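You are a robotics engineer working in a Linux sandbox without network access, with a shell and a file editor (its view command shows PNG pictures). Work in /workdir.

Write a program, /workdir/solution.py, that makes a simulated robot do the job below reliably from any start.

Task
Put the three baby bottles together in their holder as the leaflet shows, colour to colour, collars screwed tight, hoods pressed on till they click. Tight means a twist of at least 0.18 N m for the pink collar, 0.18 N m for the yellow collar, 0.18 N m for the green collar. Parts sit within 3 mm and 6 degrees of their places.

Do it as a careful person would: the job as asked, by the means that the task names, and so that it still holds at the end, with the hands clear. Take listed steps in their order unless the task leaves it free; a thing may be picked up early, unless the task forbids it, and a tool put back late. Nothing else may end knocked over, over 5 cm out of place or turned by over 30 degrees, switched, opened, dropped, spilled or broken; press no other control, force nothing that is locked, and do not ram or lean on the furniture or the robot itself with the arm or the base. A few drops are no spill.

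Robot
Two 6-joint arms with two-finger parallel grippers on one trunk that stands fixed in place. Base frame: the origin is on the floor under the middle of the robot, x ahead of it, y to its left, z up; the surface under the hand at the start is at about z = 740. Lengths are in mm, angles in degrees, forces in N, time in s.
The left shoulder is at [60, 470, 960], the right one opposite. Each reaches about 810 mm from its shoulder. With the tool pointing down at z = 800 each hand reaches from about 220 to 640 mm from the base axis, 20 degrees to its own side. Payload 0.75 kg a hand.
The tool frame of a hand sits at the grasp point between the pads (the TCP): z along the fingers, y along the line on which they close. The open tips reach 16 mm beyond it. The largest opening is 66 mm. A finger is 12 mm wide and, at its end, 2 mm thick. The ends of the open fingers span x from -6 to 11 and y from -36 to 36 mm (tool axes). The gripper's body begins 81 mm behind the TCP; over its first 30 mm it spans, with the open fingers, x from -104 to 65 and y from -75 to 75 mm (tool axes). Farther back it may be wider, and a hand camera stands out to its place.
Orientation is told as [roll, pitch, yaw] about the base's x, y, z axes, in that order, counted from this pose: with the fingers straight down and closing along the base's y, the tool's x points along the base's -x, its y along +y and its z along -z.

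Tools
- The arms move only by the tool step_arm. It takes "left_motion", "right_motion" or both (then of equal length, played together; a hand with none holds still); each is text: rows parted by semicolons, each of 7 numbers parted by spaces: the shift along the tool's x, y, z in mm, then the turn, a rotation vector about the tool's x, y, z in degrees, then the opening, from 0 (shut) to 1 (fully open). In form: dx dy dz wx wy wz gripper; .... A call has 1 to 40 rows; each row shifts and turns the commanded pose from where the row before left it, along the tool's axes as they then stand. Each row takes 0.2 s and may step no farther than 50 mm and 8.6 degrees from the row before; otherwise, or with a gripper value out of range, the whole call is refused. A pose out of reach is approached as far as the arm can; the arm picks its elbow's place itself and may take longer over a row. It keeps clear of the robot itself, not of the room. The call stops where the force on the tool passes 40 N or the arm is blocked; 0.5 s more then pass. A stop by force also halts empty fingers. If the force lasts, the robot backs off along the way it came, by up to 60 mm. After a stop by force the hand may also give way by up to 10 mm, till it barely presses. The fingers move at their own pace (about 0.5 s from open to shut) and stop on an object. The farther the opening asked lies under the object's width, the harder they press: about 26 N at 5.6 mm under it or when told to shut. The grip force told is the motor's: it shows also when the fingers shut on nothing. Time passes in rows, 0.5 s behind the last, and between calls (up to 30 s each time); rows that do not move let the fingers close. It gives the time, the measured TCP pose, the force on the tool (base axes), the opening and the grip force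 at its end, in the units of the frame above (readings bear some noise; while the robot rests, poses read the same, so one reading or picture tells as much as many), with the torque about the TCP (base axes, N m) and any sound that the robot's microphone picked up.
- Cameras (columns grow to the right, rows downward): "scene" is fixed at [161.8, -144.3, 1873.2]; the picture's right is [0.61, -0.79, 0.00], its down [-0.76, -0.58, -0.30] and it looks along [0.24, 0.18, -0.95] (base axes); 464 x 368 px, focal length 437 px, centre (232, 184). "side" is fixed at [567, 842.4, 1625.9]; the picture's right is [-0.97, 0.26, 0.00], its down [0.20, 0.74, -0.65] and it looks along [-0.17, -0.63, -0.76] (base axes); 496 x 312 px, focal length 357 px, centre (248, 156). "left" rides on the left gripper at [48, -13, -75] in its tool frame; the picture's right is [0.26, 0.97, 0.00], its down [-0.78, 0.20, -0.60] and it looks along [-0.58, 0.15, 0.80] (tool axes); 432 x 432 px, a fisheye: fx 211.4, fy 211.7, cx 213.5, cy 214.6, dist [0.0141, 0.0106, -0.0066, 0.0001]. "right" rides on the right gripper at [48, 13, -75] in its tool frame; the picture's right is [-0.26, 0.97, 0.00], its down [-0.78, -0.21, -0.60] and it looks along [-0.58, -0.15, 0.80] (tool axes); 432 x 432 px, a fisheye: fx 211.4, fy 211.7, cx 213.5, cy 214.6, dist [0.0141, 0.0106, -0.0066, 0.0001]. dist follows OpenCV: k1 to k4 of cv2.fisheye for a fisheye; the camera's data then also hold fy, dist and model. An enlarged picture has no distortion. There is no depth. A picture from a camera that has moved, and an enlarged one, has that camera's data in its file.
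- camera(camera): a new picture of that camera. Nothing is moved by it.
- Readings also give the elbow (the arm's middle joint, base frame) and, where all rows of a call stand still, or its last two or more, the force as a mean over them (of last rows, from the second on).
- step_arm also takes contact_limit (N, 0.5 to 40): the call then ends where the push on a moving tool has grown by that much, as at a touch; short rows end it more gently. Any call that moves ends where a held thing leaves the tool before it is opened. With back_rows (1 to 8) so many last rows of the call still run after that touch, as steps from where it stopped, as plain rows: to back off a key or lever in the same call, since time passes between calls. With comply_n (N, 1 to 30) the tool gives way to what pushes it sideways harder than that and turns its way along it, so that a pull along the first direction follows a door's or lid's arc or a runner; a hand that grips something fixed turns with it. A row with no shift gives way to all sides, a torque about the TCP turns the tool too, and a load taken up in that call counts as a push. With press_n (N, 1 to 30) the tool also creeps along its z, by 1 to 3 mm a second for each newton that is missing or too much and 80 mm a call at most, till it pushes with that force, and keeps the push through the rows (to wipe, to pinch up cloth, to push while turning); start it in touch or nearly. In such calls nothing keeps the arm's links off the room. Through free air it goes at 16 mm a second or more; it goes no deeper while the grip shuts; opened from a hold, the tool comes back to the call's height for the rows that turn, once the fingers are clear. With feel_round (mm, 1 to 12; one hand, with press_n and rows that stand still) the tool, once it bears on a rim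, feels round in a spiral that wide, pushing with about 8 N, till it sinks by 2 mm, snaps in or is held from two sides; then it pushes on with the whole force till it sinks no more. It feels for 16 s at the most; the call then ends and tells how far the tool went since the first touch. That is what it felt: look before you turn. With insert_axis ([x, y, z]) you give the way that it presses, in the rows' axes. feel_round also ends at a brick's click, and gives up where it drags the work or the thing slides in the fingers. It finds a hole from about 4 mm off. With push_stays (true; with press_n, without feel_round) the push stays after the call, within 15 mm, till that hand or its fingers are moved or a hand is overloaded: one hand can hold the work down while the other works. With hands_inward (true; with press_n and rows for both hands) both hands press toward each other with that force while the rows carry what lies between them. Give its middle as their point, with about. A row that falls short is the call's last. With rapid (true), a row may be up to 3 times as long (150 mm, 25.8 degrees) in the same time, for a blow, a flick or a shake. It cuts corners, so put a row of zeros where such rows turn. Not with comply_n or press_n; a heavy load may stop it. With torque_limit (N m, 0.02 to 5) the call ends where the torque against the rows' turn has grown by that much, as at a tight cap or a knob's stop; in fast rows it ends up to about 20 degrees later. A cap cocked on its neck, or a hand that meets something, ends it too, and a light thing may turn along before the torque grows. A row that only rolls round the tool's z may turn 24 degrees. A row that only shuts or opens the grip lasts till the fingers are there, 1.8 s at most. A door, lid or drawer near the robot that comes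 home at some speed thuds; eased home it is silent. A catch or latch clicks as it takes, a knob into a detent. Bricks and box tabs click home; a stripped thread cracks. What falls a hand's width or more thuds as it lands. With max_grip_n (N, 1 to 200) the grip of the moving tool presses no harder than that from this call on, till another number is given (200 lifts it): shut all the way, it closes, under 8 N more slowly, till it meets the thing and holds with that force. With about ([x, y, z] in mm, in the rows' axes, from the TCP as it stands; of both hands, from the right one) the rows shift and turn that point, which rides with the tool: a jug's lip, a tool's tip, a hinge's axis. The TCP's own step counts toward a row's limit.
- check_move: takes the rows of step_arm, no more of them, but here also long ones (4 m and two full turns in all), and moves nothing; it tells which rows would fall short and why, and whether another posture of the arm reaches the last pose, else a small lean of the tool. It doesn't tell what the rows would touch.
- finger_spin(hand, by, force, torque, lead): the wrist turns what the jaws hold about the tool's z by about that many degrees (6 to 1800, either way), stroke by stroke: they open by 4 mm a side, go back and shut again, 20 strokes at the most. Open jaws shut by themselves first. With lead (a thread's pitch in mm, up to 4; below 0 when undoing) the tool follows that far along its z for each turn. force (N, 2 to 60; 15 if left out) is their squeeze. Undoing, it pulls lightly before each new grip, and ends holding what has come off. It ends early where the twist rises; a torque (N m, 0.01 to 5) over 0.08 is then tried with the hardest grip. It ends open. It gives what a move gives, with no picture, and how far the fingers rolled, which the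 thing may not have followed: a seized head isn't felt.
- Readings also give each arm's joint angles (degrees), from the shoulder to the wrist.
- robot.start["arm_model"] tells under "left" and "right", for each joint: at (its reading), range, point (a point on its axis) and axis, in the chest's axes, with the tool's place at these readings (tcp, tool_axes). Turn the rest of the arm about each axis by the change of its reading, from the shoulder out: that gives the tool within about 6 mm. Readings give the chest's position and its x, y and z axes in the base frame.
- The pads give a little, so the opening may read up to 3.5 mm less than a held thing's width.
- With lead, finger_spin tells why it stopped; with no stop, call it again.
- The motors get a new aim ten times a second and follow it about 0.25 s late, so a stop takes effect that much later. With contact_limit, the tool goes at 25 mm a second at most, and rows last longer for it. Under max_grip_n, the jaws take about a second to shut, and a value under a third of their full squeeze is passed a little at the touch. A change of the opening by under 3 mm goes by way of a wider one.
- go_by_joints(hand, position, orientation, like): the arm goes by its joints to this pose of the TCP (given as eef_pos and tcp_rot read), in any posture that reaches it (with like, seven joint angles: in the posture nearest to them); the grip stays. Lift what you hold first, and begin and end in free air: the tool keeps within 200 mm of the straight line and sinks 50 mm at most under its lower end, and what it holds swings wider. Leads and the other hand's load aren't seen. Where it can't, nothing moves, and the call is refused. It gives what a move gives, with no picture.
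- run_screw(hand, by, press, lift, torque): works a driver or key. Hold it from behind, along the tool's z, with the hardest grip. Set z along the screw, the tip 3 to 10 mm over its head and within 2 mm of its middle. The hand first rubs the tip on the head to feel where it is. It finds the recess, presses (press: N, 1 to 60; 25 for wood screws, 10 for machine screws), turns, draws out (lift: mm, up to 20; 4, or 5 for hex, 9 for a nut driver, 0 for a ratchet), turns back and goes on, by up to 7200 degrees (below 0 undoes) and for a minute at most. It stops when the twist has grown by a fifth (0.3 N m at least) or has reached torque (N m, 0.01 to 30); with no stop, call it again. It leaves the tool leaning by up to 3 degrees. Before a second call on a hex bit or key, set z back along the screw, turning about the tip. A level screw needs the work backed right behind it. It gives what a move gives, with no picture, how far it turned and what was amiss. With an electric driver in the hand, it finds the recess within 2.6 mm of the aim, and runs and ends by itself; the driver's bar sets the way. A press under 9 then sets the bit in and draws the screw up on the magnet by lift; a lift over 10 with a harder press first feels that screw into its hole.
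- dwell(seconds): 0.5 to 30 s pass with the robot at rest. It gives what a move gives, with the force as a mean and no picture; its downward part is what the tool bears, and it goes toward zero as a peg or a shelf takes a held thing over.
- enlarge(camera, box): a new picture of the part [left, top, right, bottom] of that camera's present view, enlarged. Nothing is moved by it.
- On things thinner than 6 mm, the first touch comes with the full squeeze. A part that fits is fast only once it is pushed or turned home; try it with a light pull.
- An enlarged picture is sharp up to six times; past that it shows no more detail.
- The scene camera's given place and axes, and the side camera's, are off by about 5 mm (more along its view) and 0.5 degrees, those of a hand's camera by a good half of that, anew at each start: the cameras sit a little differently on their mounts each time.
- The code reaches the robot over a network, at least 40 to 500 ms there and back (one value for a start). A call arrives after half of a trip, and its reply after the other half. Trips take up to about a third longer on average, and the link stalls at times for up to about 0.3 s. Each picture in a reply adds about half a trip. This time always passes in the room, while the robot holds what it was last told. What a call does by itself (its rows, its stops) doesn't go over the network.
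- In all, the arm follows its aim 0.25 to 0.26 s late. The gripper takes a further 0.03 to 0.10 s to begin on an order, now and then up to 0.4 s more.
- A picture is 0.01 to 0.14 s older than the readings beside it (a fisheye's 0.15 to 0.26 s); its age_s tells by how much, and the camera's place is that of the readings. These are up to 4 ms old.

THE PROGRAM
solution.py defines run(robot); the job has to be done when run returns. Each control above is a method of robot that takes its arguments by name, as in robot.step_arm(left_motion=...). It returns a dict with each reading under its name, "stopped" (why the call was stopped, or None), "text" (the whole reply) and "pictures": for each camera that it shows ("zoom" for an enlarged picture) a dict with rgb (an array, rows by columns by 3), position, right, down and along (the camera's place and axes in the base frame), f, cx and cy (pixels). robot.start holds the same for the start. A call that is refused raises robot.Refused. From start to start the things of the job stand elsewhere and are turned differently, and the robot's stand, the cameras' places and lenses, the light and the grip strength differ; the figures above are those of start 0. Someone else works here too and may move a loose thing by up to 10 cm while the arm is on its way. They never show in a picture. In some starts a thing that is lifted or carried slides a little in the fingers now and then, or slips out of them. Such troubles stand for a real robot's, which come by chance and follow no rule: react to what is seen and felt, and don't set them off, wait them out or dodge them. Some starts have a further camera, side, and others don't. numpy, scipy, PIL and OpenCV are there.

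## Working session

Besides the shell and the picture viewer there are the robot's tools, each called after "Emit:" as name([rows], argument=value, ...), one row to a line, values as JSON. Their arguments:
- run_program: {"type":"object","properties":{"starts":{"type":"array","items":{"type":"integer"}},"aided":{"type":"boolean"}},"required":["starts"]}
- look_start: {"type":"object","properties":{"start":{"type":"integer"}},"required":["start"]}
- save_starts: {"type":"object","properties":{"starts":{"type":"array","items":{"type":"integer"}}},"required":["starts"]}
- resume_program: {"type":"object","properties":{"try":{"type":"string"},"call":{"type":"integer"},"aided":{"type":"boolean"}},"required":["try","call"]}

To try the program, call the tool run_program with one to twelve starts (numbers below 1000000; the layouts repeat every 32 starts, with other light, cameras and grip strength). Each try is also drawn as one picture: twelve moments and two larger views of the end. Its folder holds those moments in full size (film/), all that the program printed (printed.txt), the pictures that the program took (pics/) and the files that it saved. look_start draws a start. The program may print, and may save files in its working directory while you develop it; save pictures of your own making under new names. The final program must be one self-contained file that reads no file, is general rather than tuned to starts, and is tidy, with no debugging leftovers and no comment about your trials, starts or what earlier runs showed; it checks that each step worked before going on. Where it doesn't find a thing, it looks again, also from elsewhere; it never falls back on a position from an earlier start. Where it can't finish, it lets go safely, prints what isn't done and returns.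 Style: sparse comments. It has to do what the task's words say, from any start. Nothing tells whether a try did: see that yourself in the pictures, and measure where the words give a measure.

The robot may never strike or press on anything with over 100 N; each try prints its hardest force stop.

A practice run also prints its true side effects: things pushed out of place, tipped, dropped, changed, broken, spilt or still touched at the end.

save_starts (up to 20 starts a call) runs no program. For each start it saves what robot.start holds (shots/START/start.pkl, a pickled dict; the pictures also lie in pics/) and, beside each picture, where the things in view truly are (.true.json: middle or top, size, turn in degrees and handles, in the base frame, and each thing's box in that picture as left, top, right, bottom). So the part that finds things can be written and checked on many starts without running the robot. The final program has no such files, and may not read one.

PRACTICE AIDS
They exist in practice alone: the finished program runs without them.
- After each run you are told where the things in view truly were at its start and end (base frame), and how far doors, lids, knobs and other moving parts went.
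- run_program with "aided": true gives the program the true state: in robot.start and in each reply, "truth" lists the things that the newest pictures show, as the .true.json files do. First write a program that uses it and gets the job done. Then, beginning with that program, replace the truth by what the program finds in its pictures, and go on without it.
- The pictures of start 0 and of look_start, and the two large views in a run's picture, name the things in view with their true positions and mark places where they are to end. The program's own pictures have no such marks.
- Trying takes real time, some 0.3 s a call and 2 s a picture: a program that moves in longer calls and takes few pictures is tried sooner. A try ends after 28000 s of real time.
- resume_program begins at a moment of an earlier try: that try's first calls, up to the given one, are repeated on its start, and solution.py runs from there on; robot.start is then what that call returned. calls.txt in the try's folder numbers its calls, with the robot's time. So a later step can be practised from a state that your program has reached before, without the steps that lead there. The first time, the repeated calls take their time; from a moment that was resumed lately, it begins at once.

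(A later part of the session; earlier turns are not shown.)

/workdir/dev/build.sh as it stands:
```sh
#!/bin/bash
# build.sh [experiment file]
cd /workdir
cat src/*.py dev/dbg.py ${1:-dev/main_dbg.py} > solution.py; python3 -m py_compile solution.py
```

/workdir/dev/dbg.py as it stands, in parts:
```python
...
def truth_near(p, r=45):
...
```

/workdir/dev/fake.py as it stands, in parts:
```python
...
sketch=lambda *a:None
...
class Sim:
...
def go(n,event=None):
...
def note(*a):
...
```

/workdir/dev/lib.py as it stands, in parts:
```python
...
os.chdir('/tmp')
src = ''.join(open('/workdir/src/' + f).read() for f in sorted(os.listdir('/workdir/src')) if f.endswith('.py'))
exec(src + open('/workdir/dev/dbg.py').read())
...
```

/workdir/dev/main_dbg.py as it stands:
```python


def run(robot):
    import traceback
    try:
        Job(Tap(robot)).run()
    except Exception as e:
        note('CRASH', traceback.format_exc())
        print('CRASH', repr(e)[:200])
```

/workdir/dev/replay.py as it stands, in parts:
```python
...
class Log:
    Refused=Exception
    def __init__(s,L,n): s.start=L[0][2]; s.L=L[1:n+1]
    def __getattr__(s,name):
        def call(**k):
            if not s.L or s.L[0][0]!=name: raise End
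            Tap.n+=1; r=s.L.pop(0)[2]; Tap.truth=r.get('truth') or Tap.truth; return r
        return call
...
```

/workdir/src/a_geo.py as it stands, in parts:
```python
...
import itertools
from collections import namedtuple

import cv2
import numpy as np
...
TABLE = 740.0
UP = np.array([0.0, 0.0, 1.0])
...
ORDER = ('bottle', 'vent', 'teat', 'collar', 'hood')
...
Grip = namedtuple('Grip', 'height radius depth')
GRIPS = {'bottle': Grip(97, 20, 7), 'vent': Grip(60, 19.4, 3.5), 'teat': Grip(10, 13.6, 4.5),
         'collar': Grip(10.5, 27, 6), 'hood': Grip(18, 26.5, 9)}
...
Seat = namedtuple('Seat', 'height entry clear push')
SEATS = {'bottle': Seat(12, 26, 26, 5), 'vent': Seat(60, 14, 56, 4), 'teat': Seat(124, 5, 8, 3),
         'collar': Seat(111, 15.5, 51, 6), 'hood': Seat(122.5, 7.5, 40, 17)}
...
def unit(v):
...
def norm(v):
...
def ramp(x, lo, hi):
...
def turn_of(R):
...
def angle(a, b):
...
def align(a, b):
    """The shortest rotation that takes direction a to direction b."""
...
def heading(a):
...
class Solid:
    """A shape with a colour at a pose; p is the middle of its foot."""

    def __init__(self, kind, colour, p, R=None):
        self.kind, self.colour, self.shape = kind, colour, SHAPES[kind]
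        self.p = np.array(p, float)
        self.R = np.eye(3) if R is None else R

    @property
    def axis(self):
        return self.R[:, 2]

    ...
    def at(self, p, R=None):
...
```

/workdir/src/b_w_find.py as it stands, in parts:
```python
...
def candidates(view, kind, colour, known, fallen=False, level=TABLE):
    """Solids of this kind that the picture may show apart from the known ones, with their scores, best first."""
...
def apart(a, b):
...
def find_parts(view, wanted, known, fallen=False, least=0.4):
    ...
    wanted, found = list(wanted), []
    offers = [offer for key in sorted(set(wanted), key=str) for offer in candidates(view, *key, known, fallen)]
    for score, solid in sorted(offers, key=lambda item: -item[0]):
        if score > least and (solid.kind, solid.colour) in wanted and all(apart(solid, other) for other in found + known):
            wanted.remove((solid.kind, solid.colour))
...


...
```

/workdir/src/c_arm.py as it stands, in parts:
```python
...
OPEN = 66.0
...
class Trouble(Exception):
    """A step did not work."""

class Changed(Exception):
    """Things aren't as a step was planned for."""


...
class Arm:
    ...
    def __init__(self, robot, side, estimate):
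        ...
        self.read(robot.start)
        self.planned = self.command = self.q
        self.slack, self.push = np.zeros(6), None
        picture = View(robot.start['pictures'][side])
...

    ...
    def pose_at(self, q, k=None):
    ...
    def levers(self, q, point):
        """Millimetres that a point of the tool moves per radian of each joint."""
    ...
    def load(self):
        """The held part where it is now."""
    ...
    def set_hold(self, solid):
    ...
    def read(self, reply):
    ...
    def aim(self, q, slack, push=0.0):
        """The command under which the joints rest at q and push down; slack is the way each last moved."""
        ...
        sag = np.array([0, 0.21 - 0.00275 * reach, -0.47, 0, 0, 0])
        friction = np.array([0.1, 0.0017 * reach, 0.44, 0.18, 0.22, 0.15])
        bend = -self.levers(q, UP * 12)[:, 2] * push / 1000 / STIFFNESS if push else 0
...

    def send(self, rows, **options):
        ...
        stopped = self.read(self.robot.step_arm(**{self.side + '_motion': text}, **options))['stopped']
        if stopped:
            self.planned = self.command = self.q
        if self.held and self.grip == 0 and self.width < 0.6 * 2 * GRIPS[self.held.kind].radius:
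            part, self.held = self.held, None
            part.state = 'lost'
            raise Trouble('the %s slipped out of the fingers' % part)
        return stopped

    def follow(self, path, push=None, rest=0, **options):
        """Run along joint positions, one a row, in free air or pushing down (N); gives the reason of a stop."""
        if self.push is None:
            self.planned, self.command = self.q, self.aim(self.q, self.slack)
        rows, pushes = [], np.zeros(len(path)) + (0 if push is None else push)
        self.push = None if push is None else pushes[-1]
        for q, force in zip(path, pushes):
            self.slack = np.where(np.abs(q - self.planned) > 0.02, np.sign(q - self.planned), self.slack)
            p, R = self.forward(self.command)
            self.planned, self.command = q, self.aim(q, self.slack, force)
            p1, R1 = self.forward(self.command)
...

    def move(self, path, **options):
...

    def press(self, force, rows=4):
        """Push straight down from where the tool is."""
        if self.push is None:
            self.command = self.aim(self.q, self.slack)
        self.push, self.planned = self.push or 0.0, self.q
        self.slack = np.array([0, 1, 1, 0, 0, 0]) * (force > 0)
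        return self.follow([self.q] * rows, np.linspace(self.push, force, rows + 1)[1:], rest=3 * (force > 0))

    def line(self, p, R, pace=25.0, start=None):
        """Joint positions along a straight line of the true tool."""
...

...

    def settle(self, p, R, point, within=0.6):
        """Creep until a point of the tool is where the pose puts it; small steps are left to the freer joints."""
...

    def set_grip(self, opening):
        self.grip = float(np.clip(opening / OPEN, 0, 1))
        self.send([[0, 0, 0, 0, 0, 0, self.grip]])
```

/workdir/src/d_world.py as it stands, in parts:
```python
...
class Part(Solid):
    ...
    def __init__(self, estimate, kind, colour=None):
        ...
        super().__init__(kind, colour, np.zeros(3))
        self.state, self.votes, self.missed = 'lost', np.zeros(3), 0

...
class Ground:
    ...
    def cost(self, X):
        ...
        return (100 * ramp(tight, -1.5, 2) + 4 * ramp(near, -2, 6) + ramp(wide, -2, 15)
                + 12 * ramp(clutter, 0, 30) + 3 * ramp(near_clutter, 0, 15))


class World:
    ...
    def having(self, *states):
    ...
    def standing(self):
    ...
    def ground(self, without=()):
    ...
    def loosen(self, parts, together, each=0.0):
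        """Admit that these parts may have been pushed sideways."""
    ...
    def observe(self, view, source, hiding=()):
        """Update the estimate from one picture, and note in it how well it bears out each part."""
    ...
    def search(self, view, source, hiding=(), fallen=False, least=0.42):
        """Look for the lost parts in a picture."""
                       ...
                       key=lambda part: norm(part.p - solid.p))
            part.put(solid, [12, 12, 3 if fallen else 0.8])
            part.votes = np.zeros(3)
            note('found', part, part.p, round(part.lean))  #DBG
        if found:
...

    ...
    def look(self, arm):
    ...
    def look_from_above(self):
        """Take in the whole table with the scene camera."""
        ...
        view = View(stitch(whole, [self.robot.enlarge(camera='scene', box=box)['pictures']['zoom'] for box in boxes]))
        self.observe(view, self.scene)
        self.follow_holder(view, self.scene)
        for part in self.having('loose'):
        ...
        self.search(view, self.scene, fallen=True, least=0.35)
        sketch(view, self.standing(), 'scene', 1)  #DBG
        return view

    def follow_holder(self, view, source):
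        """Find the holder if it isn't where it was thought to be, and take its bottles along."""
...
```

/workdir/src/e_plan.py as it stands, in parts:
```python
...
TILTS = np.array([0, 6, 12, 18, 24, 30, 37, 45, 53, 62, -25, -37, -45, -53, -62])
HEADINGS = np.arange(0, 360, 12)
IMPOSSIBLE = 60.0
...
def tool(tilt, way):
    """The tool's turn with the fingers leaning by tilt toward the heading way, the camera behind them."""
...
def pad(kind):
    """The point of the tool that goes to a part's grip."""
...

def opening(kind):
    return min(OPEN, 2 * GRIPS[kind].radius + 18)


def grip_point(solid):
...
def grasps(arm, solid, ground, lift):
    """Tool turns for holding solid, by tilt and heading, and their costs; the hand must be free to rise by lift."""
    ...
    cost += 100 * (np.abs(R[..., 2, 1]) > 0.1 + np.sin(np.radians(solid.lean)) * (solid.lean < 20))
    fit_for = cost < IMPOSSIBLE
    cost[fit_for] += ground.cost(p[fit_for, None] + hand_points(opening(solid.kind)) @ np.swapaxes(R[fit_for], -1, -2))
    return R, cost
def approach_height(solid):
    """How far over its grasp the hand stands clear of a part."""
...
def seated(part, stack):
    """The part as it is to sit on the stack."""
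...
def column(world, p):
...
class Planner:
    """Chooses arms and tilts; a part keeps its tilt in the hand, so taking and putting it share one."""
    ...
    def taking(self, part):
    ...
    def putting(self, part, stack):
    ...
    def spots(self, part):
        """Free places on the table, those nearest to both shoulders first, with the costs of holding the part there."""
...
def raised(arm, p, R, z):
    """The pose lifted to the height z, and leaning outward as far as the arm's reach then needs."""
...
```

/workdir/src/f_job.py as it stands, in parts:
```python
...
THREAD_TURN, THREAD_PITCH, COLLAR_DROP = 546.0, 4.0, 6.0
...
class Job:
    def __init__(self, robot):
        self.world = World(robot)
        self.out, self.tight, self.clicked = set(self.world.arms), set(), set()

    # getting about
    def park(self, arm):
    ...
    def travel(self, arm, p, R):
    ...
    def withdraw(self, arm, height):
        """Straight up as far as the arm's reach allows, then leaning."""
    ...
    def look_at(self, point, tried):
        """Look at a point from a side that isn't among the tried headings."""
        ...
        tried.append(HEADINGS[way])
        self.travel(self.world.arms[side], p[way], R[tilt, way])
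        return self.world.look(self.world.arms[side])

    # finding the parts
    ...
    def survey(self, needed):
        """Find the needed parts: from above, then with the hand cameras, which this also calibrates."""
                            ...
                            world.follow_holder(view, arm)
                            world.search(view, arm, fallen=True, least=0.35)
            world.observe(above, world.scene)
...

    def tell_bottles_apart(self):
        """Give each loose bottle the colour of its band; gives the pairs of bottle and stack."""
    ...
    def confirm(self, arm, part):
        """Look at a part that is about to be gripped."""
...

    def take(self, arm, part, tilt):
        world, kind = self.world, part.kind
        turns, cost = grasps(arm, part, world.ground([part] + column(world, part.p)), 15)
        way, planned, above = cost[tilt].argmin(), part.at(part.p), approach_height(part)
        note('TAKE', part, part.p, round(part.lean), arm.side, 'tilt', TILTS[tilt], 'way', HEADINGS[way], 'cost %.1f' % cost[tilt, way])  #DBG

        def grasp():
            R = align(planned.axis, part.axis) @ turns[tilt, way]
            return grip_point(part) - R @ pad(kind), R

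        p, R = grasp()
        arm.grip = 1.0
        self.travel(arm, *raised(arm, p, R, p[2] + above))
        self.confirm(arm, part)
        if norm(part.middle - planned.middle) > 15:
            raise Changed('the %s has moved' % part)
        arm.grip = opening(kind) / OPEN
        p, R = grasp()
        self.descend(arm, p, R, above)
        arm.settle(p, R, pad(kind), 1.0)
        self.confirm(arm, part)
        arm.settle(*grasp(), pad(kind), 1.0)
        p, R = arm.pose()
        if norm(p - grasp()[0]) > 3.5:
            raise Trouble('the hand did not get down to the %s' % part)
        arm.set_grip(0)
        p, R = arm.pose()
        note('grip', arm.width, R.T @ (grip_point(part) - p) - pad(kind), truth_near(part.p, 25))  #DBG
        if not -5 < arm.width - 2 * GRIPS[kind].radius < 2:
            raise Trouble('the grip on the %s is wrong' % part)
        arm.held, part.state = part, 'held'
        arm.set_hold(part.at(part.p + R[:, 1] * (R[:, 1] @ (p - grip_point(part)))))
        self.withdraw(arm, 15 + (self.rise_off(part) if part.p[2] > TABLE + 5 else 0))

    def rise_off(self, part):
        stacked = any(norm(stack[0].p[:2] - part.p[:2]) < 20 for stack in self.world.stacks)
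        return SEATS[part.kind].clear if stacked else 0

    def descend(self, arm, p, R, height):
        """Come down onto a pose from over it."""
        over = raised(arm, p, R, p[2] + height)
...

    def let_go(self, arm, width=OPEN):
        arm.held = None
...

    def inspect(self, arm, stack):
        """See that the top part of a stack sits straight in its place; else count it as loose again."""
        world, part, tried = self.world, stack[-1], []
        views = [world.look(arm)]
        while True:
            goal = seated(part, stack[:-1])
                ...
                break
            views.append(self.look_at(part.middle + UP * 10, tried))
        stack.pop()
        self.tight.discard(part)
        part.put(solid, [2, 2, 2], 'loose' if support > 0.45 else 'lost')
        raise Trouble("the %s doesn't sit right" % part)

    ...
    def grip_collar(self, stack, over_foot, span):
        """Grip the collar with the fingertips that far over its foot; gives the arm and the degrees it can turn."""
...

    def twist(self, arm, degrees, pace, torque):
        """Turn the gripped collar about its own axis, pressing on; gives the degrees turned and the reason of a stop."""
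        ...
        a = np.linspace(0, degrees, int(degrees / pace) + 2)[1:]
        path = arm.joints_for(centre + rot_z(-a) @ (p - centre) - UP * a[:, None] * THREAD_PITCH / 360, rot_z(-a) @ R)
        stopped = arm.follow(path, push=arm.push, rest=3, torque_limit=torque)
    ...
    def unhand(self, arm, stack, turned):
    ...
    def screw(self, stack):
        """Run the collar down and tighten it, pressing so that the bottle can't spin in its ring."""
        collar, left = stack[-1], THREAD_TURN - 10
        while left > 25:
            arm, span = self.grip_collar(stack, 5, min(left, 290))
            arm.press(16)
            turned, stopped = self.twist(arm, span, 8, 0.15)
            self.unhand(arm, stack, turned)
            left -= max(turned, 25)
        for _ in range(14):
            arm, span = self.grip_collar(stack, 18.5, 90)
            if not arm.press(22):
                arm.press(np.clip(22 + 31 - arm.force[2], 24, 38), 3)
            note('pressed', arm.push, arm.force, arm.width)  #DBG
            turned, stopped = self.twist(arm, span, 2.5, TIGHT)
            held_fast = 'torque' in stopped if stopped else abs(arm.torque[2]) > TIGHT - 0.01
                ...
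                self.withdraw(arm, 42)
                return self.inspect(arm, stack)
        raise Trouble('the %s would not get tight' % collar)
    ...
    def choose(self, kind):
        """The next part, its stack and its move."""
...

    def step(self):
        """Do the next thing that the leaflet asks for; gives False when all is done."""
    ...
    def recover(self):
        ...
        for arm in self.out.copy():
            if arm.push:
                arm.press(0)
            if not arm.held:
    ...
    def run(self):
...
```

View /tmp/m.png

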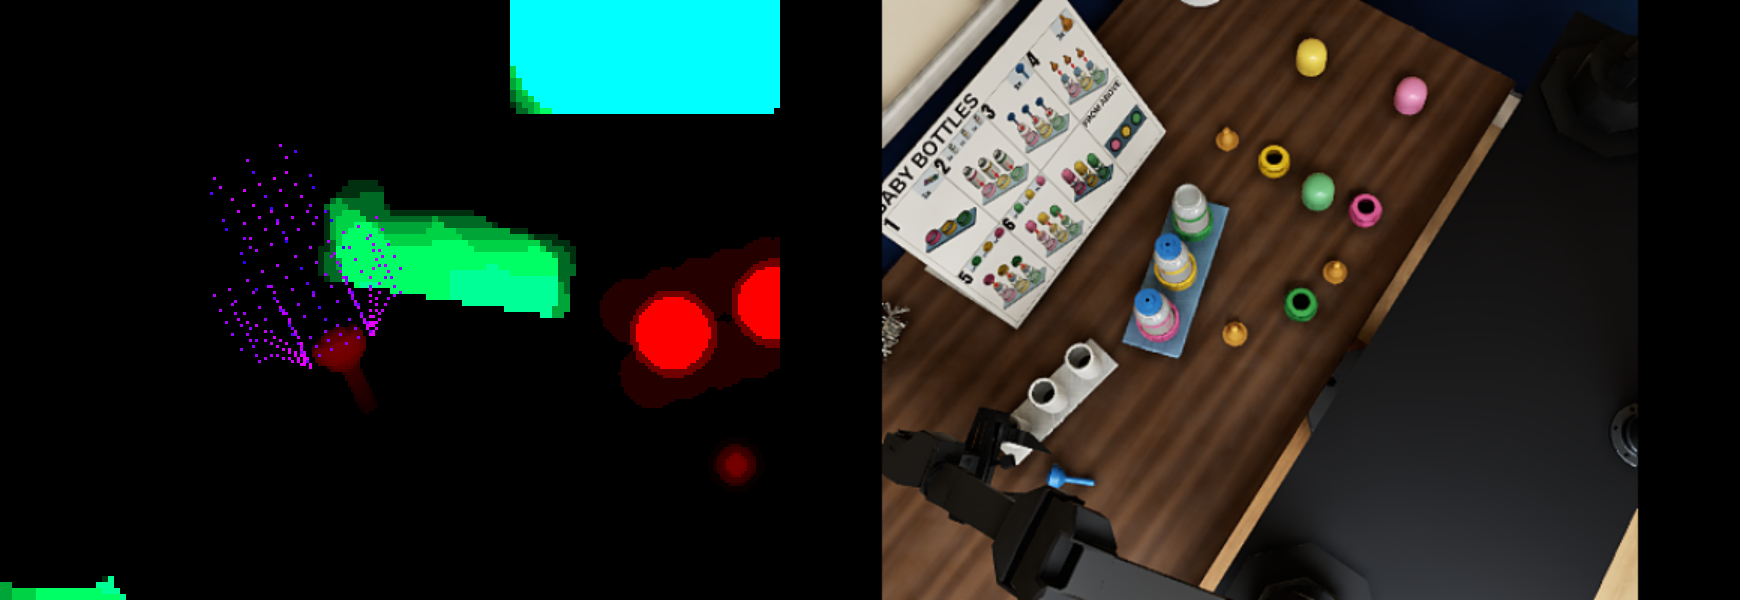

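```bash
cd /workdir; cat > dev/sub.py <<'E'
def sub(f,a,b):
    f='/workdir/src/'+{'G':'a_geo.py','V':'b_view.py','F':'b_w_find.py','A':'c_arm.py','W':'d_world.py','P':'e_plan.py','J':'f_job.py'}[f]
    s=open(f).read(); assert s.count(a)==1,(f,s.count(a),a); open(f,'w').write(s.replace(a,b))
def between(f,a,z,b):
    f='/workdir/src/'+{'G':'a_geo.py','V':'b_view.py','F':'b_w_find.py','A':'c_arm.py','W':'d_world.py','P':'e_plan.py','J':'f_job.py'}[f]
    s=open(f).read(); assert s.count(a)==1,(f,s.count(a),a); i=s.index(a); j=s.index(z,i+1) if z else len(s); open(f,'w').write(s[:i]+b+s[j:])
E
python3 - <<'E'
exec(open('/workdir/dev/sub.py').read())
sub('A',"        self.planned = self.command = self.q\n        self.slack, self.push","        self.planned = self.centre = self.command = self.q\n        self.slack, self.push")
sub('A',"[0.1, 0.0017 * reach, 0.44, 0.18, 0.22, 0.15]","[0.08, 0.05 + 0.0017 * reach, 0.35, 0.1, 0.19, 0.1]")
sub('A',"""        if stopped:
            self.planned = self.command = self.q
""","""        if stopped:
            self.planned = self.command = self.q
        # the joints wander round a centre, so after a short move only part of a miss is lasting
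        lasting = 0.55 + 0.4 * ramp(np.abs(self.planned - self.centre), 0.5, 6) if self.push is None else 1.0
        self.centre = self.planned + lasting * (self.q - self.planned)
""")
sub('A',"""            self.planned, self.command = self.q, self.aim(self.q, self.slack)
        rows, pushes""","""            self.planned, self.command = self.centre, self.aim(self.centre, self.slack)
        rows, pushes""")
sub('A',"""self.planned), self.slack)
""","""self.planned), self.slack)
            self.slack[1:3] = 1 if force else self.slack[1:3]
""")
between('A',"    def press(self, force","    def line(",'''    def press(self, force, rows=4):
        """Push straight down from where the tool is."""
        self.planned = self.q
        if force:
            return self.follow([self.q] * rows, np.linspace(self.push or 0, force, rows + 1)[1:], rest=3)
        self.slack[1:3] = 0
        return self.follow([self.q] * rows, np.linspace(self.push or 0, 0, rows + 1)[1:])

''')
between('A',"    def settle(self","    def set_grip",'''    def settle(self, p, R, point, within):
        """Creep until a point of the tool is where the pose puts it; small steps are left to the freer joints."""
        for attempt in range(5):
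            p1, R1 = self.pose_at(self.centre)
            off, askew = p + R @ point - p1 - R1 @ point, norm(turn_of(R @ R1.T))
            if attempt == 4 or (norm(off * [1, 1, 0.6]) < within and askew < 1.5):
                note('settled', attempt, off, round(askew, 1))  #DBG
                return
            if attempt and norm(off) > 6:
                raise Trouble('the %s hand is blocked' % self.side)
            if norm(off) > 3 or askew >= 1.5:
                self.move(self.line(p, R, 6))
                continue
            J = np.radians(self.levers(self.q, point))
            spread = J * np.array([1, 1, 0, 2, 4, 0])[:, None]
            step = spread @ np.linalg.solve(J.T @ spread + np.eye(3), off)
            self.move([self.centre + step * (np.abs(step) * norm(J) > 0.25)])

''')
sub('A',"""        self.grip = float(np.clip(opening / OPEN, 0, 1))
""","""        self.grip = float(np.clip(opening / OPEN, 0, 1))
        self.planned = self.centre if self.push is None else self.planned
""")
sub('W',"+ 12 * ramp(clutter, 0, 30) + 3 * ramp(near_clutter, 0, 15))","+ 36 * ramp(clutter, 0, 90) + 6 * ramp(near_clutter, 0, 60))")
sub('G',"""    \"\"\"A shape with a colour at a pose; p is the middle of its foot.\"\"\"
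""","""    \"\"\"A shape with a colour at a pose; p is the middle of its foot.\"\"\"
    shunned = ()
""")
sub('G',"'teat': Grip(10, 13.6, 4.5)","'teat': Grip(10.5, 13.6, 4)")
sub('P',"""    fit_for = cost < IMPOSSIBLE
""","""    for failed in solid.shunned:
        cost += 15 * ramp(np.sum(R * failed, (-1, -2)), 2.8, 3)
    fit_for = cost < IMPOSSIBLE
""")
between('J',"    def take(self","    def let_go(",'''    def take(self, arm, part, tilt):
        world, kind = self.world, part.kind
        turns, cost = grasps(arm, part, world.ground([part] + column(world, part.p)), 15)
        way, planned, above = cost[tilt].argmin(), part.at(part.p), approach_height(part)
        note('TAKE', part, part.p, round(part.lean), arm.side, 'tilt', TILTS[tilt], 'way', HEADINGS[way], 'cost %.1f' % cost[tilt, way])  #DBG

        def grasp():
            R = align(planned.axis, part.axis) @ turns[tilt, way]
            return grip_point(part) + part.axis * toe(kind, TILTS[tilt]) - R @ pad(kind), R

        p, R = grasp()
        arm.grip = 1.0
        self.travel(arm, *raised(arm, p, R, p[2] + above))
        self.confirm(arm, part)
        if norm(part.middle - planned.middle) > 15 or angle(part.axis, planned.axis) > 20:
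            raise Changed('the %s has moved' % part)
        arm.grip = opening(kind) / OPEN
        part.shunned += (R,)
        self.descend(arm, *grasp(), above)
        for _ in range(3):
            self.confirm(arm, part)
            arm.settle(*grasp(), pad(kind), 1.0)
            arm.set_grip(0)
            p, R = arm.pose()
            note('grip', arm.width, R.T @ (grasp()[0] - p), truth_near(part.p, 25))  #DBG
            if -5 < arm.width - 2 * GRIPS[kind].radius < 2:
                break
            arm.set_grip(opening(kind))
        else:
            raise Trouble('the grip on the %s is wrong' % part)
        arm.held, part.state, part.shunned = part, 'held', ()
        arm.set_hold(part.at(part.p + R[:, 1] * (R[:, 1] @ (p - grip_point(part)))))
        self.withdraw(arm, 15 + (self.rise_off(part) if part.p[2] > TABLE + 5 else 0))

    def rise_off(self, part):
        stacked = any(norm(stack[0].p[:2] - part.p[:2]) < 20 for stack in self.world.stacks)
        return SEATS[part.kind].clear if stacked else 0

    def descend(self, arm, p, R, height):
        """Come down onto a pose from over it, in stages so short that a touch stays light."""
        over = raised(arm, p, R, p[2] + height)
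        path = arm.line(*over, 8) if norm(over[0] - arm.pose()[0]) > 1.5 else []
        for z in np.linspace(height, 0, int(height / 20) + 2)[1:]:
            stage = raised(arm, p, R, p[2] + z) if z else (p, R)
            arm.move(path + arm.line(*stage, 9, over))
            path, over = [], stage
            if norm(arm.pose()[0] - stage[0]) > 7:
                raise Trouble('the %s hand is blocked' % arm.side)

    def put(self, arm, stack, spot):
        """Lower the held part onto its stack, or onto a spot on the table, and let go."""
        world, part = self.world, arm.held
        seat = Seat(0, 4, 8, 3) if spot else SEATS[part.kind]
        goal = (lambda: spot) if spot else (lambda: seated(part, stack))
        turns, cost = grasps(arm, goal(), world.ground([] if spot else stack), seat.clear + 6)
        tilt = np.argmax(turns[:, 0, 2] @ arm.hold[1][:, 2])
        turned = turns[tilt, cost[tilt].argmin()]
        note('PUT', part, goal().p, 'tilt', TILTS[tilt], 'way', HEADINGS[cost[tilt].argmin()], 'cost %.1f' % cost[tilt].min())  #DBG

        def pose(lift):
            R = align(turned @ arm.hold[1][:, 2], UP) @ turned
            return goal().p + UP * lift - R @ arm.hold[0], R

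        def height():
            return arm.load().p[2] - goal().p[2]

        self.travel(arm, *pose(seat.clear + 6))
        view = world.look(arm)
        if not spot and max(view.support.get(below, 0) for below in stack) < 0.4:
            raise Trouble("the %s isn't where it was" % stack[-1])
        if spot and any(not apart(spot, other) for other in world.standing()):
            raise Trouble('the place for the %s is taken' % part)
        if norm((pose(0)[0] - arm.pose()[0])[:2]) > 3:
            arm.move(arm.line(*pose(seat.clear + 6), 6))
        arm.heard, miss = '', np.zeros(3)
        clicks = part.kind == 'hood' and not spot
        for attempt in range(7):
            arm.move(arm.line(*pose(seat.entry + 3), 8))
            if not spot:
                mouth = arm.hold[0] + arm.hold[1][:, 2] * 42 * (part.kind == 'vent')
                world.look(arm)
                p, R = pose(seat.entry + 3)
                arm.settle(p + miss, R, mouth, 1.5 if part.kind == 'vent' else 0.8)
            for lift in (seat.entry - 7, 0) if seat.entry > 10 else (0,):
                p, R = pose(lift)
                arm.follow(arm.line(p + miss * (lift > 0 or seat.entry < 10), R, 3, arm.pose_at(arm.centre)), push=0)
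                if height() > lift + 4:
                    break
            else:
                arm.press(seat.push)
                if clicks and not arm.clicked():
                    arm.press(seat.push + 7)
            note('down', arm.load().p - goal().p, arm.force, arm.heard)  #DBG
            if arm.clicked() if clicks else height() < 2.8:
                break
            off = (arm.load().p - goal().p) * [1, 1, 0]
            miss = -0.5 * unit(off) * min(norm(off), 3) if norm(off) > 1.5 else 1.5 * heading(137.5 * attempt)
            arm.press(0)
            world.loosen(stack[1:] if stack else [], 1.0)
        else:
            raise Trouble('the %s would not go down' % part)
        arm.press(0)
        placed = arm.load()
        self.let_go(arm, opening(part.kind))
        if spot:
            part.put(Solid(part.kind, part.colour, np.r_[placed.p[:2], TABLE]), [1.5, 1.5, 0.7])
        else:
            part.put(goal(), [1.2, 1.2, 0.7], 'fitted')
            world.loosen(stack[1:], 1.0, 0.3)
            world.loosen([each[0] for each in world.stacks], 0.5, 0.1)
            stack.append(part)
        self.withdraw(arm, approach_height(part))

''')
sub('A',"    def set_grip(self","""    def clicked(self):
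        return 'snap' in self.heard or 'click' in self.heard

    def set_grip(self""")
sub('P',"def opening(kind):",'''def toe(kind, tilt):
    """How much higher a leaning hand grips, so that its fingertips' corners stay off a teat's flange."""
    return 4 * abs(np.sin(np.radians(tilt))) * (kind == 'teat')


def opening(kind):''')
sub('J',"def twist(self, arm, degrees, pace, torque):","def twist(self, arm, degrees, pace, torque, lead=0.0):")
sub('J',"UP * a[:, None] * THREAD_PITCH / 360, rot_z","UP * a[:, None] * lead / 360, rot_z")
sub('J',"""            arm.press(16)
            turned, stopped = self.twist(arm, span, 8, 0.15)
""","""            arm.press(11)
            turned, stopped = self.twist(arm, span, 8, 0.15, THREAD_PITCH)
""")
sub('J',"""            if not arm.press(22):
                arm.press(np.clip(22 + 31 - arm.force[2], 24, 38), 3)
            note('pressed', arm.push, arm.force, arm.width)  #DBG
""","""            if not (arm.press(14) or arm.press(20, 2)):
                note('pressed', arm.push, arm.force, arm.width)  #DBG
                arm.press(np.clip(20 + load - arm.force[2], 20, 36), 3)
            note('pressed', arm.push, arm.force, arm.width)  #DBG
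""")
sub('J',"""            self.unhand(arm, stack, turned)
            if held_fast:""","""            load += -2 if stopped else 1.5
            self.unhand(arm, stack, turned)
            if held_fast:""")
sub('J',"collar, left = stack[-1], THREAD_TURN - 10","collar, left, load = stack[-1], THREAD_TURN - 10, 32.0")
sub('J',"self.grip_collar(stack, 18.5, 90)","self.grip_collar(stack, 18.5, 70)")
E
grep -n "def press" -A8 src/c_arm.py; dev/build.sh; export OMP_NUM_THREADS=1 OPENBLAS_NUM_THREADS=1; (python3 dev/fake.py 5 & python3 dev/fake.py 13; wait)
```

```text
228:    def press(self, force, rows=4):
229-        """Push straight down from where the tool is."""
230-        self.planned = self.q
231-        if force:
232-            return self.follow([self.q] * rows, np.linspace(self.push or 0, force, rows + 1)[1:], rest=3)
233-        self.slack[1:3] = 0
234-        return self.follow([self.q] * rows, np.linspace(self.push or 0, 0, rows + 1)[1:])
235-
236-    def line(self, p, R, pace=25.0, start=None):
Trying again: no hand can bring the yellow collar to its place.
Traceback (most recent call last):
  File "/workdir/dev/fake.py", line 82, in go
    try: job.run()
         ~~~~~~~^^
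  File "<string>", line 1651, in run
  File "<string>", line 1626, in step
Trouble: no hand can bring the yellow collar to its place

13 18 [5, 4, 5] calls 228 pics 76 sim 598s cpu 31s {} bL0 bL0 bL0 vL0 vL0 vL53 tL18 tL18 tR18 cR0 cL12 (L0:290) (L0:245) (L0:70) cR24 (L0:290) (L0:245) (L0:70)
5 18 [6, 6, 6] calls 401 pics 119 sim 1061s cpu 44s {} bL0 bL18 bL0 vL0 vL0 vL37 tL0 tL0 tR18 tL18 cL18 (L24:120) (L24:120) (L24:120) (L24:120) (L18:55) (L18:70) cR0 cL0 (L0:290) (L0:245) (L0:70) cR0 cL0 (L0:290) (L0:246) (L0:70) hR0 hL18 hR0 hL0 hR0 hL0
```

```bash
cd /workdir; cat > /tmp/a.py <<'E'
exec(open('/workdir/dev/lib.py').read())
L=load('024_start0')
for i in list(range(292,299))+list(range(353,356))+list(range(364,369)):
    n,k,r=L[i]
    if n!='step_arm': continue
    rows=np.array([x.split() for x in k['left_motion'].split(';')],float)
    print(i,r['left_eef_pos'],r['left_contact_force'],r['left_width'],'sum',rows[:,:3].sum(0),'first',rows[0,:3],bool(r['stopped']))
E
python3 /tmp/a.py; cat > /tmp/b.py <<'E'
import sys; sys.argv=['x']
__name__='x'; exec(open('/workdir/dev/fake.py').read())
sim=Sim(13); job=sim.job=Job(sim)
try: job.run()
except Trouble: pass
w=job.world; P=Planner(w); c=[p for p in w.having('loose') if p.kind=='collar'][0]; st=w.stacks[1]
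print(c.p,[s[0].p for s in w.stacks]); print(P.taking(c)); print(P.putting(c,st)); print([(str(p),p.p) for p in w.having('loose')])
for k,(s,c) in enumerate(P.spots(c)):
    if k<3: print(s.p,c[:,:8])
E
export OMP_NUM_THREADS=1 OPENBLAS_NUM_THREADS=1; python3 /tmp/b.py
```

```text
292 [282.0, 240.8, 879.6] [-2.1, 2.0, -0.8] 44.5 sum [0. 0. 0.] first [0. 0. 0.] False
293 [282.1, 241.9, 878.2] [4.9, -2.9, 24.2] 44.5 sum [  7.2 -15.1  18. ] first [ 3.2 -7.4  7.3] False
294 [282.5, 242.0, 877.7] [7.0, -5.1, 37.2] 44.5 sum [ 2.8 -3.7  5.8] first [ 1.7 -1.5  2.8] False
295 [282.0, 241.6, 877.7] [2.6, -1.8, 4.0] 44.5 sum [ 0.3  7.2 -3.8] first [1.1 1.3 0.4] True
296 [282.4, 241.6, 877.9] [2.1, -0.4, -3.6] 44.5 sum [-0.   3.7 -6. ] first [ 0.7 -6.3  8.3] False
297 [282.5, 240.9, 878.6] [0.6, -1.2, -2.7] 65.9 sum [0. 0. 0.] first [0. 0. 0.] False
298 [285.2, 238.4, 925.2] [0.2, -1.4, -3.9] 65.9 sum [ -4.9   2.4 -47.8] first [ -0.3   3.3 -10. ] False
353 [291.6, 156.9, 876.1] [7.1, -9.6, 37.7] 44.9 sum [ 4.1  3.9 10. ] first [2.  1.8 5. ] False
354 [291.3, 156.5, 876.2] [0.1, -1.4, 3.9] 44.9 sum [-0.8 -2.3  1.8] first [-1.1 -0.3  0.9] True
355 [291.8, 156.0, 877.1] [1.2, -1.8, -2.8] 44.9 sum [-2.5 -2.5 -8.4] first [ 5.8  5.8 12. ] False
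364 [292.3, 156.5, 876.3] [3.1, -4.3, 25.1] 44.5 sum [10.  10.1 28.5] first [ 4.  4. 14.] False
365 [292.2, 156.4, 876.2] [-0.4, -0.8, 3.3] 44.5 sum [2.5 3.5 9.4] first [0.8 1.7 5.2] True
366 [290.8, 155.9, 876.5] [1.2, -0.6, 3.1] 44.5 sum [10.9  8.5 24.7] first [10.7 10.8 23.7] True
367 [291.1, 156.0, 877.3] [2.2, -2.4, -3.5] 44.5 sum [-3.5 -1.  -8.4] first [ 7.1  1.9 11.1] False
368 [291.2, 155.4, 878.2] [0.1, 0.8, -4.1] 65.9 sum [0. 0. 0.] first [0. 0. 0.] FalseTraceback (most recent call last):
  File "/tmp/b.py", line 4, in <module>
    try: job.run()
         ~~~~~~~^^
  File "<string>", line 1651, in run
  File "<string>", line 1627, in step
  File "<string>", line 1346, in take
  File "<string>", line 88, in note
NameError: name 'MOVES' is not defined
```

```bash
cd /workdir; python3 - <<'E'
exec(open('/workdir/dev/sub.py').read())
sub('A',"""            self.planned = self.command = self.q
        # the joints""","""            self.planned, self.push = self.q, None
        # the joints""")
between('A',"        self.planned = self.q\n        if force:","    def line(","""        self.planned, self.slack[1:3] = self.q, 0
        return self.follow([self.q] * rows, np.linspace(self.push or 0, force, rows + 1)[1:], rest=3 * (force > 0))

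    def ease_off(self):
        if self.push is not None:
            self.press(0)

""")
s=open('/workdir/src/f_job.py').read().replace("arm.press(0)","arm.ease_off()").replace("            if arm.push:\n                arm.ease_off()","            arm.ease_off()"); open('/workdir/src/f_job.py','w').write(s)
sub('A',"""        self.planned, self.slack[1:3] = self.q, 0
""","""        self.planned = self.q
        if self.push is not None:
            self.slack[1:3] = 0
""")
E
sed -i 's/^sim=Sim/MOVES=[]; sim=Sim/' /tmp/b.py; export OMP_NUM_THREADS=1 OPENBLAS_NUM_THREADS=1; python3 /tmp/b.py
```

```text
Trying again: no hand can bring the yellow collar to its place.
[299.1  11.5 755.6] [array([418.7, 232. , 740.1]), array([420.4, 144.2, 740.1]), array([422. ,  56.8, 740. ])]
[[172.1 167.7 163.1 158.7 154.4 150.4 145.9 141.1 136.5 131.7 155.3 147.5 142.7 138.1 133.3]
 [172.1 167.7 163.2 158.8 154.5 150.5 146.  141.2 136.7 131.9 155.4 147.6 142.8 138.3 133.5]]
[[  0.    0.1   0.3   0.6   1.1   2.3   3.7   5.8   8.   10.6 102.7 104.4 106.8 109.  111.5]
 [103.  103.1 103.3 103.6 104.  104.6 105.4   8.8   8.9  13.9 205.6 108.5 111.3 110.7 115.7]]
[('yellow collar', array([299.1,  11.5, 755.6])), ('pink hood', array([ 511.8, -172.7,  739.8])), ('yellow hood', array([ 623.5, -318.1,  739.8])), ('green hood', array([ 676.2, -178.4,  739.9]))]
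[290.   5. 740.] [[0.  0.1 0.3 0.7 1.6 2.5 3.6 5.2]
 [0.  0.1 0.3 0.7 1.6 2.5 3.7 5.2]]
[315.   5. 740.] [[0.1 0.1 0.3 0.7 1.5 2.5 3.7 5.2]
 [0.  0.1 0.3 0.6 1.5 2.5 3.7 5.2]]
[290. -20. 740.] [[0.  0.1 0.3 0.6 1.5 2.5 3.6 5.3]
 [0.  0.1 0.3 0.8 1.7 2.5 3.6 5.1]]
```

```bash
cd /workdir; python3 - <<'E'
exec(open('/workdir/dev/sub.py').read())
sub('F',"""    offers = [offer for key in sorted(set(wanted), key=str) for offer in candidates(view, *key, known, fallen)]
""","""    offers = [(score * (0.8 if lying else 1), solid) for key in sorted(set(wanted), key=str)
              for lying in {False, fallen} for score, solid in candidates(view, *key, known, lying)]
""")
sub('W',"self.state, self.votes, self.missed = 'lost', np.zeros(3), 0","self.state, self.votes, self.missed, self.failures, self.examined = 'lost', np.zeros(3), 0, 0, False")
sub('W',"""            part.put(solid, [12, 12, 3 if fallen else 0.8])
            part.votes = np.zeros(3)
""","""            part.put(solid, [12, 12, 3 if solid.lean > 20 else 0.8])
            part.votes, part.examined, part.shunned = np.zeros(3), solid.lean < 20, ()
""")
between('W',"        self.observe(view, self.scene)\n        self.follow_holder","        sketch(view, self.standing(), 'scene'","""        hiding = [arm.load() for arm in self.arms if arm.held]
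        self.observe(view, self.scene, hiding)
        self.follow_holder(view, self.scene)
        for part in self.having('loose'):
            if view.support.get(part, 1) < 0.3:
                part.state = 'lost'
        self.search(view, self.scene, hiding, fallen=True, least=0.3)
""")
sub('J',"world.search(view, arm, fallen=True, least=0.35)","world.search(view, arm, fallen=True, least=0.3)")
sub('J',"""        self.out, self.tight, self.clicked = set(self.world.arms), set(), set()
""","""        self.out, self.tight, self.unsure, self.target = set(self.world.arms), set(), [], None
""")
sub('J',"""        self.travel(self.world.arms[side], p[way], R[tilt, way])
        return self.world.look(self.world.arms[side])
""","""        arm = self.world.arms[side]
        self.travel(arm, p[way], R[tilt, way])
        return arm, self.world.look(arm)
""")
sub('J',"    def tell_bottles_apart(self):",'''    def examine(self, part):
        """See from close by how a part rests."""
        arm, view = self.look_at(part.middle, [])
        if view.placed:
            part.state = 'lost'
            self.world.search(view, arm, fallen=True, least=0.3)
        part.examined = True

    def tell_bottles_apart(self):''')
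sub('J',"""    def inspect(self, arm, stack):""","""    def inspect(self, stack, arm=None):""")
sub('J',"        views = [world.look(arm)]\n","        views = [world.look(arm) if arm else self.look_at(part.middle + UP * 10, tried)[1]]\n")
sub('J',"views.append(self.look_at(part.middle + UP * 10, tried))","views.append(self.look_at(part.middle + UP * 10, tried)[1])")
sub('J',"""        stack.pop()
        self.tight.discard(part)
        part.put(solid, [2, 2, 2], 'loose' if support > 0.45 else 'lost')
""","""        if part in self.tight:
            self.tight.remove(part)
        else:
            stack.pop().put(solid, [2, 2, 2], 'loose' if support > 0.45 else 'lost')
            self.unsure.append(stack)
""")
sub('J',"return self.inspect(arm, stack)","return self.inspect(stack, arm)")
between('J',"    def step(self):",None,'''    def deliver(self, arm, spot):
        self.put(arm, self.target, spot)
        if not spot:
            self.inspect(self.target, arm)

    def step(self):
        """Do the next thing that the leaflet asks for; gives False when all is done."""
        world = self.world
        while self.unsure:
            stack = self.unsure.pop()
            if len(stack) > 1:
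                self.inspect(stack)
        for stack in world.stacks:
            if len(stack) == 5 and stack[-1] not in self.tight:
                self.screw(stack)
                return True
        done = min(len(stack) for stack in world.stacks) - 1
        if done == len(ORDER):
            return False
        kind = ORDER[done]
        needed = [part for part in world.having('lost') if part.kind in ('ring', kind)]
        if needed:
            self.survey(needed)
        for part in world.having('loose'):
            if part.kind == kind and not part.examined:
                self.examine(part)
                return True
        part, self.target, move = self.choose(kind)
        if move.cost > IMPOSSIBLE:
            part.examined = False
            raise Trouble('no hand can bring the %s to its place' % part)
        self.take(move.arm, part, move.tilt)
        self.deliver(move.arm, move.spot)
        return True

    def free_hands(self):
        for arm in self.out:
            arm.ease_off()
            if not arm.held:
                self.let_go(arm, max(arm.width + 14, 50))
            self.withdraw(arm, 60)

    def set_aside(self, arm):
        key = self.world.arms.index(arm), tilt_in_hand(arm)
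        spots = sorted(Planner(self.world).spots(arm.held), key=lambda option: option[1][key])
        if not spots or spots[0][1][key] > IMPOSSIBLE:
            raise Trouble('there is no place for the %s' % arm.held)
        self.put(arm, None, spots[0][0])

    def recover(self, trouble):
        """After a step has failed: get clear, see how things stand, and deal with what a hand still holds."""
        world = self.world
        self.free_hands()
        holding = [arm for arm in world.arms if arm.held]
        if holding or isinstance(trouble, Dropped):
            for arm in world.arms:
                self.park(arm)
            world.look_from_above()
        if isinstance(trouble, Dropped):
            self.unsure = list(world.stacks)
        for arm in holding:
            arm.held.failures += 1
            cost = Planner(world).putting(arm.held, self.target)[world.arms.index(arm), tilt_in_hand(arm)]
            if arm.held.failures % 2 and cost < 20:
                self.deliver(arm, None)
            else:
                self.unsure.append(self.target)
                self.set_aside(arm)

    def work(self):
        trouble, patience = None, 20
        for count in range(120):
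            try:
                if not count:
                    self.survey(self.world.parts)
                if trouble:
                    self.recover(trouble)
                trouble = None
                if not self.step():
                    return
            except Changed as change:
                print('Planning anew: %s.' % change)
                note('CHANGED', change)  #DBG
            except Trouble as error:
                print('Trying again: %s.' % error)
                note('TROUBLE', error)  #DBG
                trouble, patience = error, patience - 1
                if not patience:
                    return

    def missing(self):
        for stack in self.world.stacks:
            if len(stack) == 5 and stack[-1] not in self.tight:
                yield 'tightening the %s' % stack[-1]
            yield from ('fitting the %s %s' % (stack[0].colour, kind) for kind in ORDER[len(stack) - 1:])

    def run(self):
        refusals = Trouble, self.world.robot.Refused
        try:
            self.work()
        except refusals as error:
            print('Stopping: %s' % error)
        missing = list(self.missing())
        if missing:
            with suppress(*refusals):
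                self.free_hands()
        for arm in self.world.arms:
            if arm.held:
                with suppress(*refusals):
                    self.set_aside(arm)
            with suppress(*refusals):
                self.park(arm)
        print('Not done: %s.' % ', '.join(missing) if missing else 'All three bottles are assembled.')
''')
sub('G',"from collections import namedtuple\n","from collections import namedtuple\nfrom contextlib import suppress\n")
sub('A',"class Changed(Exception):",'''class Dropped(Trouble):
    """A part has left the fingers."""


class Changed(Exception):''')
sub('A',"raise Trouble('the %s slipped out","raise Dropped('the %s slipped out")
sub('J',"        tilt = np.argmax(turns[:, 0, 2] @ arm.hold[1][:, 2])\n","        tilt = tilt_in_hand(arm)\n")
sub('P',"def toe(kind",'''def tilt_in_hand(arm):
    """Which of the tilts brings the held part nearest to upright."""
    return np.argmax(tool(TILTS, 0)[:, 2] @ arm.hold[1][:, 2])


def toe(kind''')
E
sed -i 's/    Refused=Exception/    Refused=type("Refused",(Exception,),{})/' dev/fake.py dev/replay.py
dev/build.sh; export OMP_NUM_THREADS=1 OPENBLAS_NUM_THREADS=1; (python3 dev/fake.py 13 1 2 4 & python3 dev/fake.py 6 7 9 10; wait)
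```

```text
All three bottles are assembled.
6 18 [6, 6, 6] calls 366 pics 113 sim 972s cpu 48s {} bL0 bL0 bL12 vL0 vL0 vL24 tL0 tR0 tL0 tR12 tL6 cR0 cL6 (L0:290) (L0:246) (L6:70) cR0 cL0 (L0:290) (L0:246) (L0:70) cL45 (L0:290) (L0:246) (L0:70) hL0 hR18 hL0 hR45
All three bottles are assembled.
13 18 [6, 6, 6] calls 354 pics 111 sim 958s cpu 49s {} bL0 bL0 bL0 vL0 vL0 vL53 tL18 tL18 tR18 cL0 (L0:290) (L0:245) (L0:70) cR0 cL0 (L0:290) (L0:245) (L0:70) cR0 cL0 (L0:290) (L0:246) (L0:70) hR0 hL0 hR6 hL0 hR30
All three bottles are assembled.
7 18 [6, 6, 6] calls 432 pics 126 sim 1131s cpu 52s {} bL12 bL12 bL12 vL12 vL12 vL18 tR0 tL12 tL12 tR18 tL12 cL12 (L18:150) (L18:150) (L18:150) (L12:85) (L12:70) cR0 cL12 (L18:144) (L18:144) (L18:144) (L12:103) (L12:70) cR6 cL18 (L24:132) (L24:132) (L18:120) (L18:120) (L12:31) (L12:70) hR0 hL12 hR18 hL12 hR24 hL18
Trying again: no hand can bring the yellow hood to its place.
Trying again: no hand can bring the yellow hood to its place.
Trying again: no hand can bring the yellow hood to its place.
Trying again: no hand can bring the yellow hood to its place.
Trying again: no hand can bring the yellow hood to its place.
Trying again: no hand can bring the yellow hood to its place.
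Trying again: no hand can bring the yellow hood to its place.
Trying again: no hand can bring the yellow hood to its place.
Trying again: no hand can bring the yellow hood to its place.
Trying again: no hand can bring the yellow hood to its place.
Trying again: no hand can bring the yellow hood to its place.
Trying again: no hand can bring the yellow hood to its place.
Trying again: no hand can bring the yellow hood to its place.
Trying again: no hand can bring the yellow hood to its place.
Trying again: no hand can bring the yellow hood to its place.
Trying again: no hand can bring the yellow hood to its place.
Trying again: no hand can bring the yellow hood to its place.
Trying again: no hand can bring the yellow hood to its place.
Trying again: no hand can bring the yellow hood to its place.
Trying again: no hand can bring the yellow hood to its place.
Not done: fitting the yellow hood.
1 18 [6, 5, 6] calls 406 pics 144 sim 1241s cpu 91s {} bL0 bL12 bL0 vL0 vL0 vL12 tL18 tL0 tL0 cL24 (L0:290) (L0:245) (L0:70) cR18 cL12 (L18:150) (L12:144) (L12:150) (L6:91) (L12:70) cR24 cL0 (L0:290) (L0:245) (L0:70) hR0 hL12 hL0
Trying again: the vent doesn't sit right.
Trying again: no hand can bring the pink collar to its place.
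Trying again: no hand can bring the pink collar to its place.
Trying again: no hand can bring the pink collar to its place.
Trying again: no hand can bring the pink collar to its place.
Trying again: no hand can bring the pink collar to its place.
Trying again: no hand can bring the pink collar to its place.
Trying again: no hand can bring the pink collar to its place.
Trying again: no hand can bring the pink collar to its place.
Trying again: no hand can bring the pink collar to its place.
Trying again: no hand can bring the pink collar to its place.
Trying again: no hand can bring the pink collar to its place.
Trying again: no hand can bring the pink collar to its place.
Trying again: no hand can bring the pink collar to its place.
Trying again: no hand can bring the pink collar to its place.
Trying again: no hand can bring the pink collar to its place.
Trying again: no hand can bring the pink collar to its place.
Trying again: no hand can bring the pink collar to its place.
Trying again: no hand can bring the pink collar to its place.
Trying again: no hand can bring the pink collar to its place.
Not done: fitting the pink collar, fitting the pink hood, fitting the yellow hood, fitting the green hood.
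9 18 [4, 5, 5] calls 326 pics 108 sim 814s cpu 56s {} bL0 bL6 bL0 vL0 vL6 vL12 vL18 tR0 tL0 tR12 tL0 tR37 cL18 (L12:150) (L12:150) (L12:150) (L6:85) (L6:70) cL0 (L0:290) (L0:245) (L0:70)
Trying again: no hand can bring the yellow hood to its place.
Trying again: no hand can bring the yellow hood to its place.
Trying again: no hand can bring the yellow hood to its place.
Trying again: no hand can bring the yellow hood to its place.
Trying again: no hand can bring the yellow hood to its place.
Trying again: no hand can bring the yellow hood to its place.
Trying again: no hand can bring the yellow hood to its place.
Trying again: no hand can bring the yellow hood to its place.
Trying again: no hand can bring the yellow hood to its place.
Trying again: no hand can bring the yellow hood to its place.
Trying again: no hand can bring the yellow hood to its place.
Trying again: no hand can bring the yellow hood to its place.
Trying again: no hand can bring the yellow hood to its place.
Trying again: no hand can bring the yellow hood to its place.
Trying again: no hand can bring the yellow hood to its place.
Trying again: no hand can bring the yellow hood to its place.
Trying again: no hand can bring the yellow hood to its place.
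Trying again: no hand can bring the yellow hood to its place.
Trying again: no hand can bring the yellow hood to its place.
Trying again: no hand can bring the yellow hood to its place.
Not done: fitting the yellow hood.
2 18 [6, 5, 6] calls 431 pics 130 sim 1118s cpu 59s {} bL0 bL0 bL6 vL0 vL0 vL24 tR0 tL0 tR0 tL0 tR24 tL0 cR0 cL0 (L0:290) (L0:246) (L0:70) cR6 cL0 (L0:290) (L0:246) (L0:70) cL18 (L0:290) (L0:245) (L0:70) hL18 hR37 hL0
All three bottles are assembled.
10 18 [6, 6, 6] calls 347 pics 110 sim 912s cpu 49s {} bL0 bL0 bL6 vL0 vL0 vL12 tR0 tL0 tL0 tL18 cL0 (L0:290) (L0:245) (L0:70) cR6 cL0 (L0:290) (L0:245) (L0:70) cL45 (L0:290) (L0:245) (L0:70) hR0 hL0 hL12 hR37 hL0
Trying again: the vent doesn't sit right.
All three bottles are assembled.
4 18 [6, 6, 6] calls 397 pics 124 sim 1053s cpu 53s {} bL0 bL6 bL0 vL0 vL6 vL0 vL12 tR0 tL0 tL12 tL18 cL6 (L0:290) (L0:245) (L6:70) cR18 cL0 (L0:290) (L0:245) (L0:70) cR30 cL0 (L0:290) (L0:245) (L0:70) hR0 hL0 hR6 hL0 hR24 hL6
```

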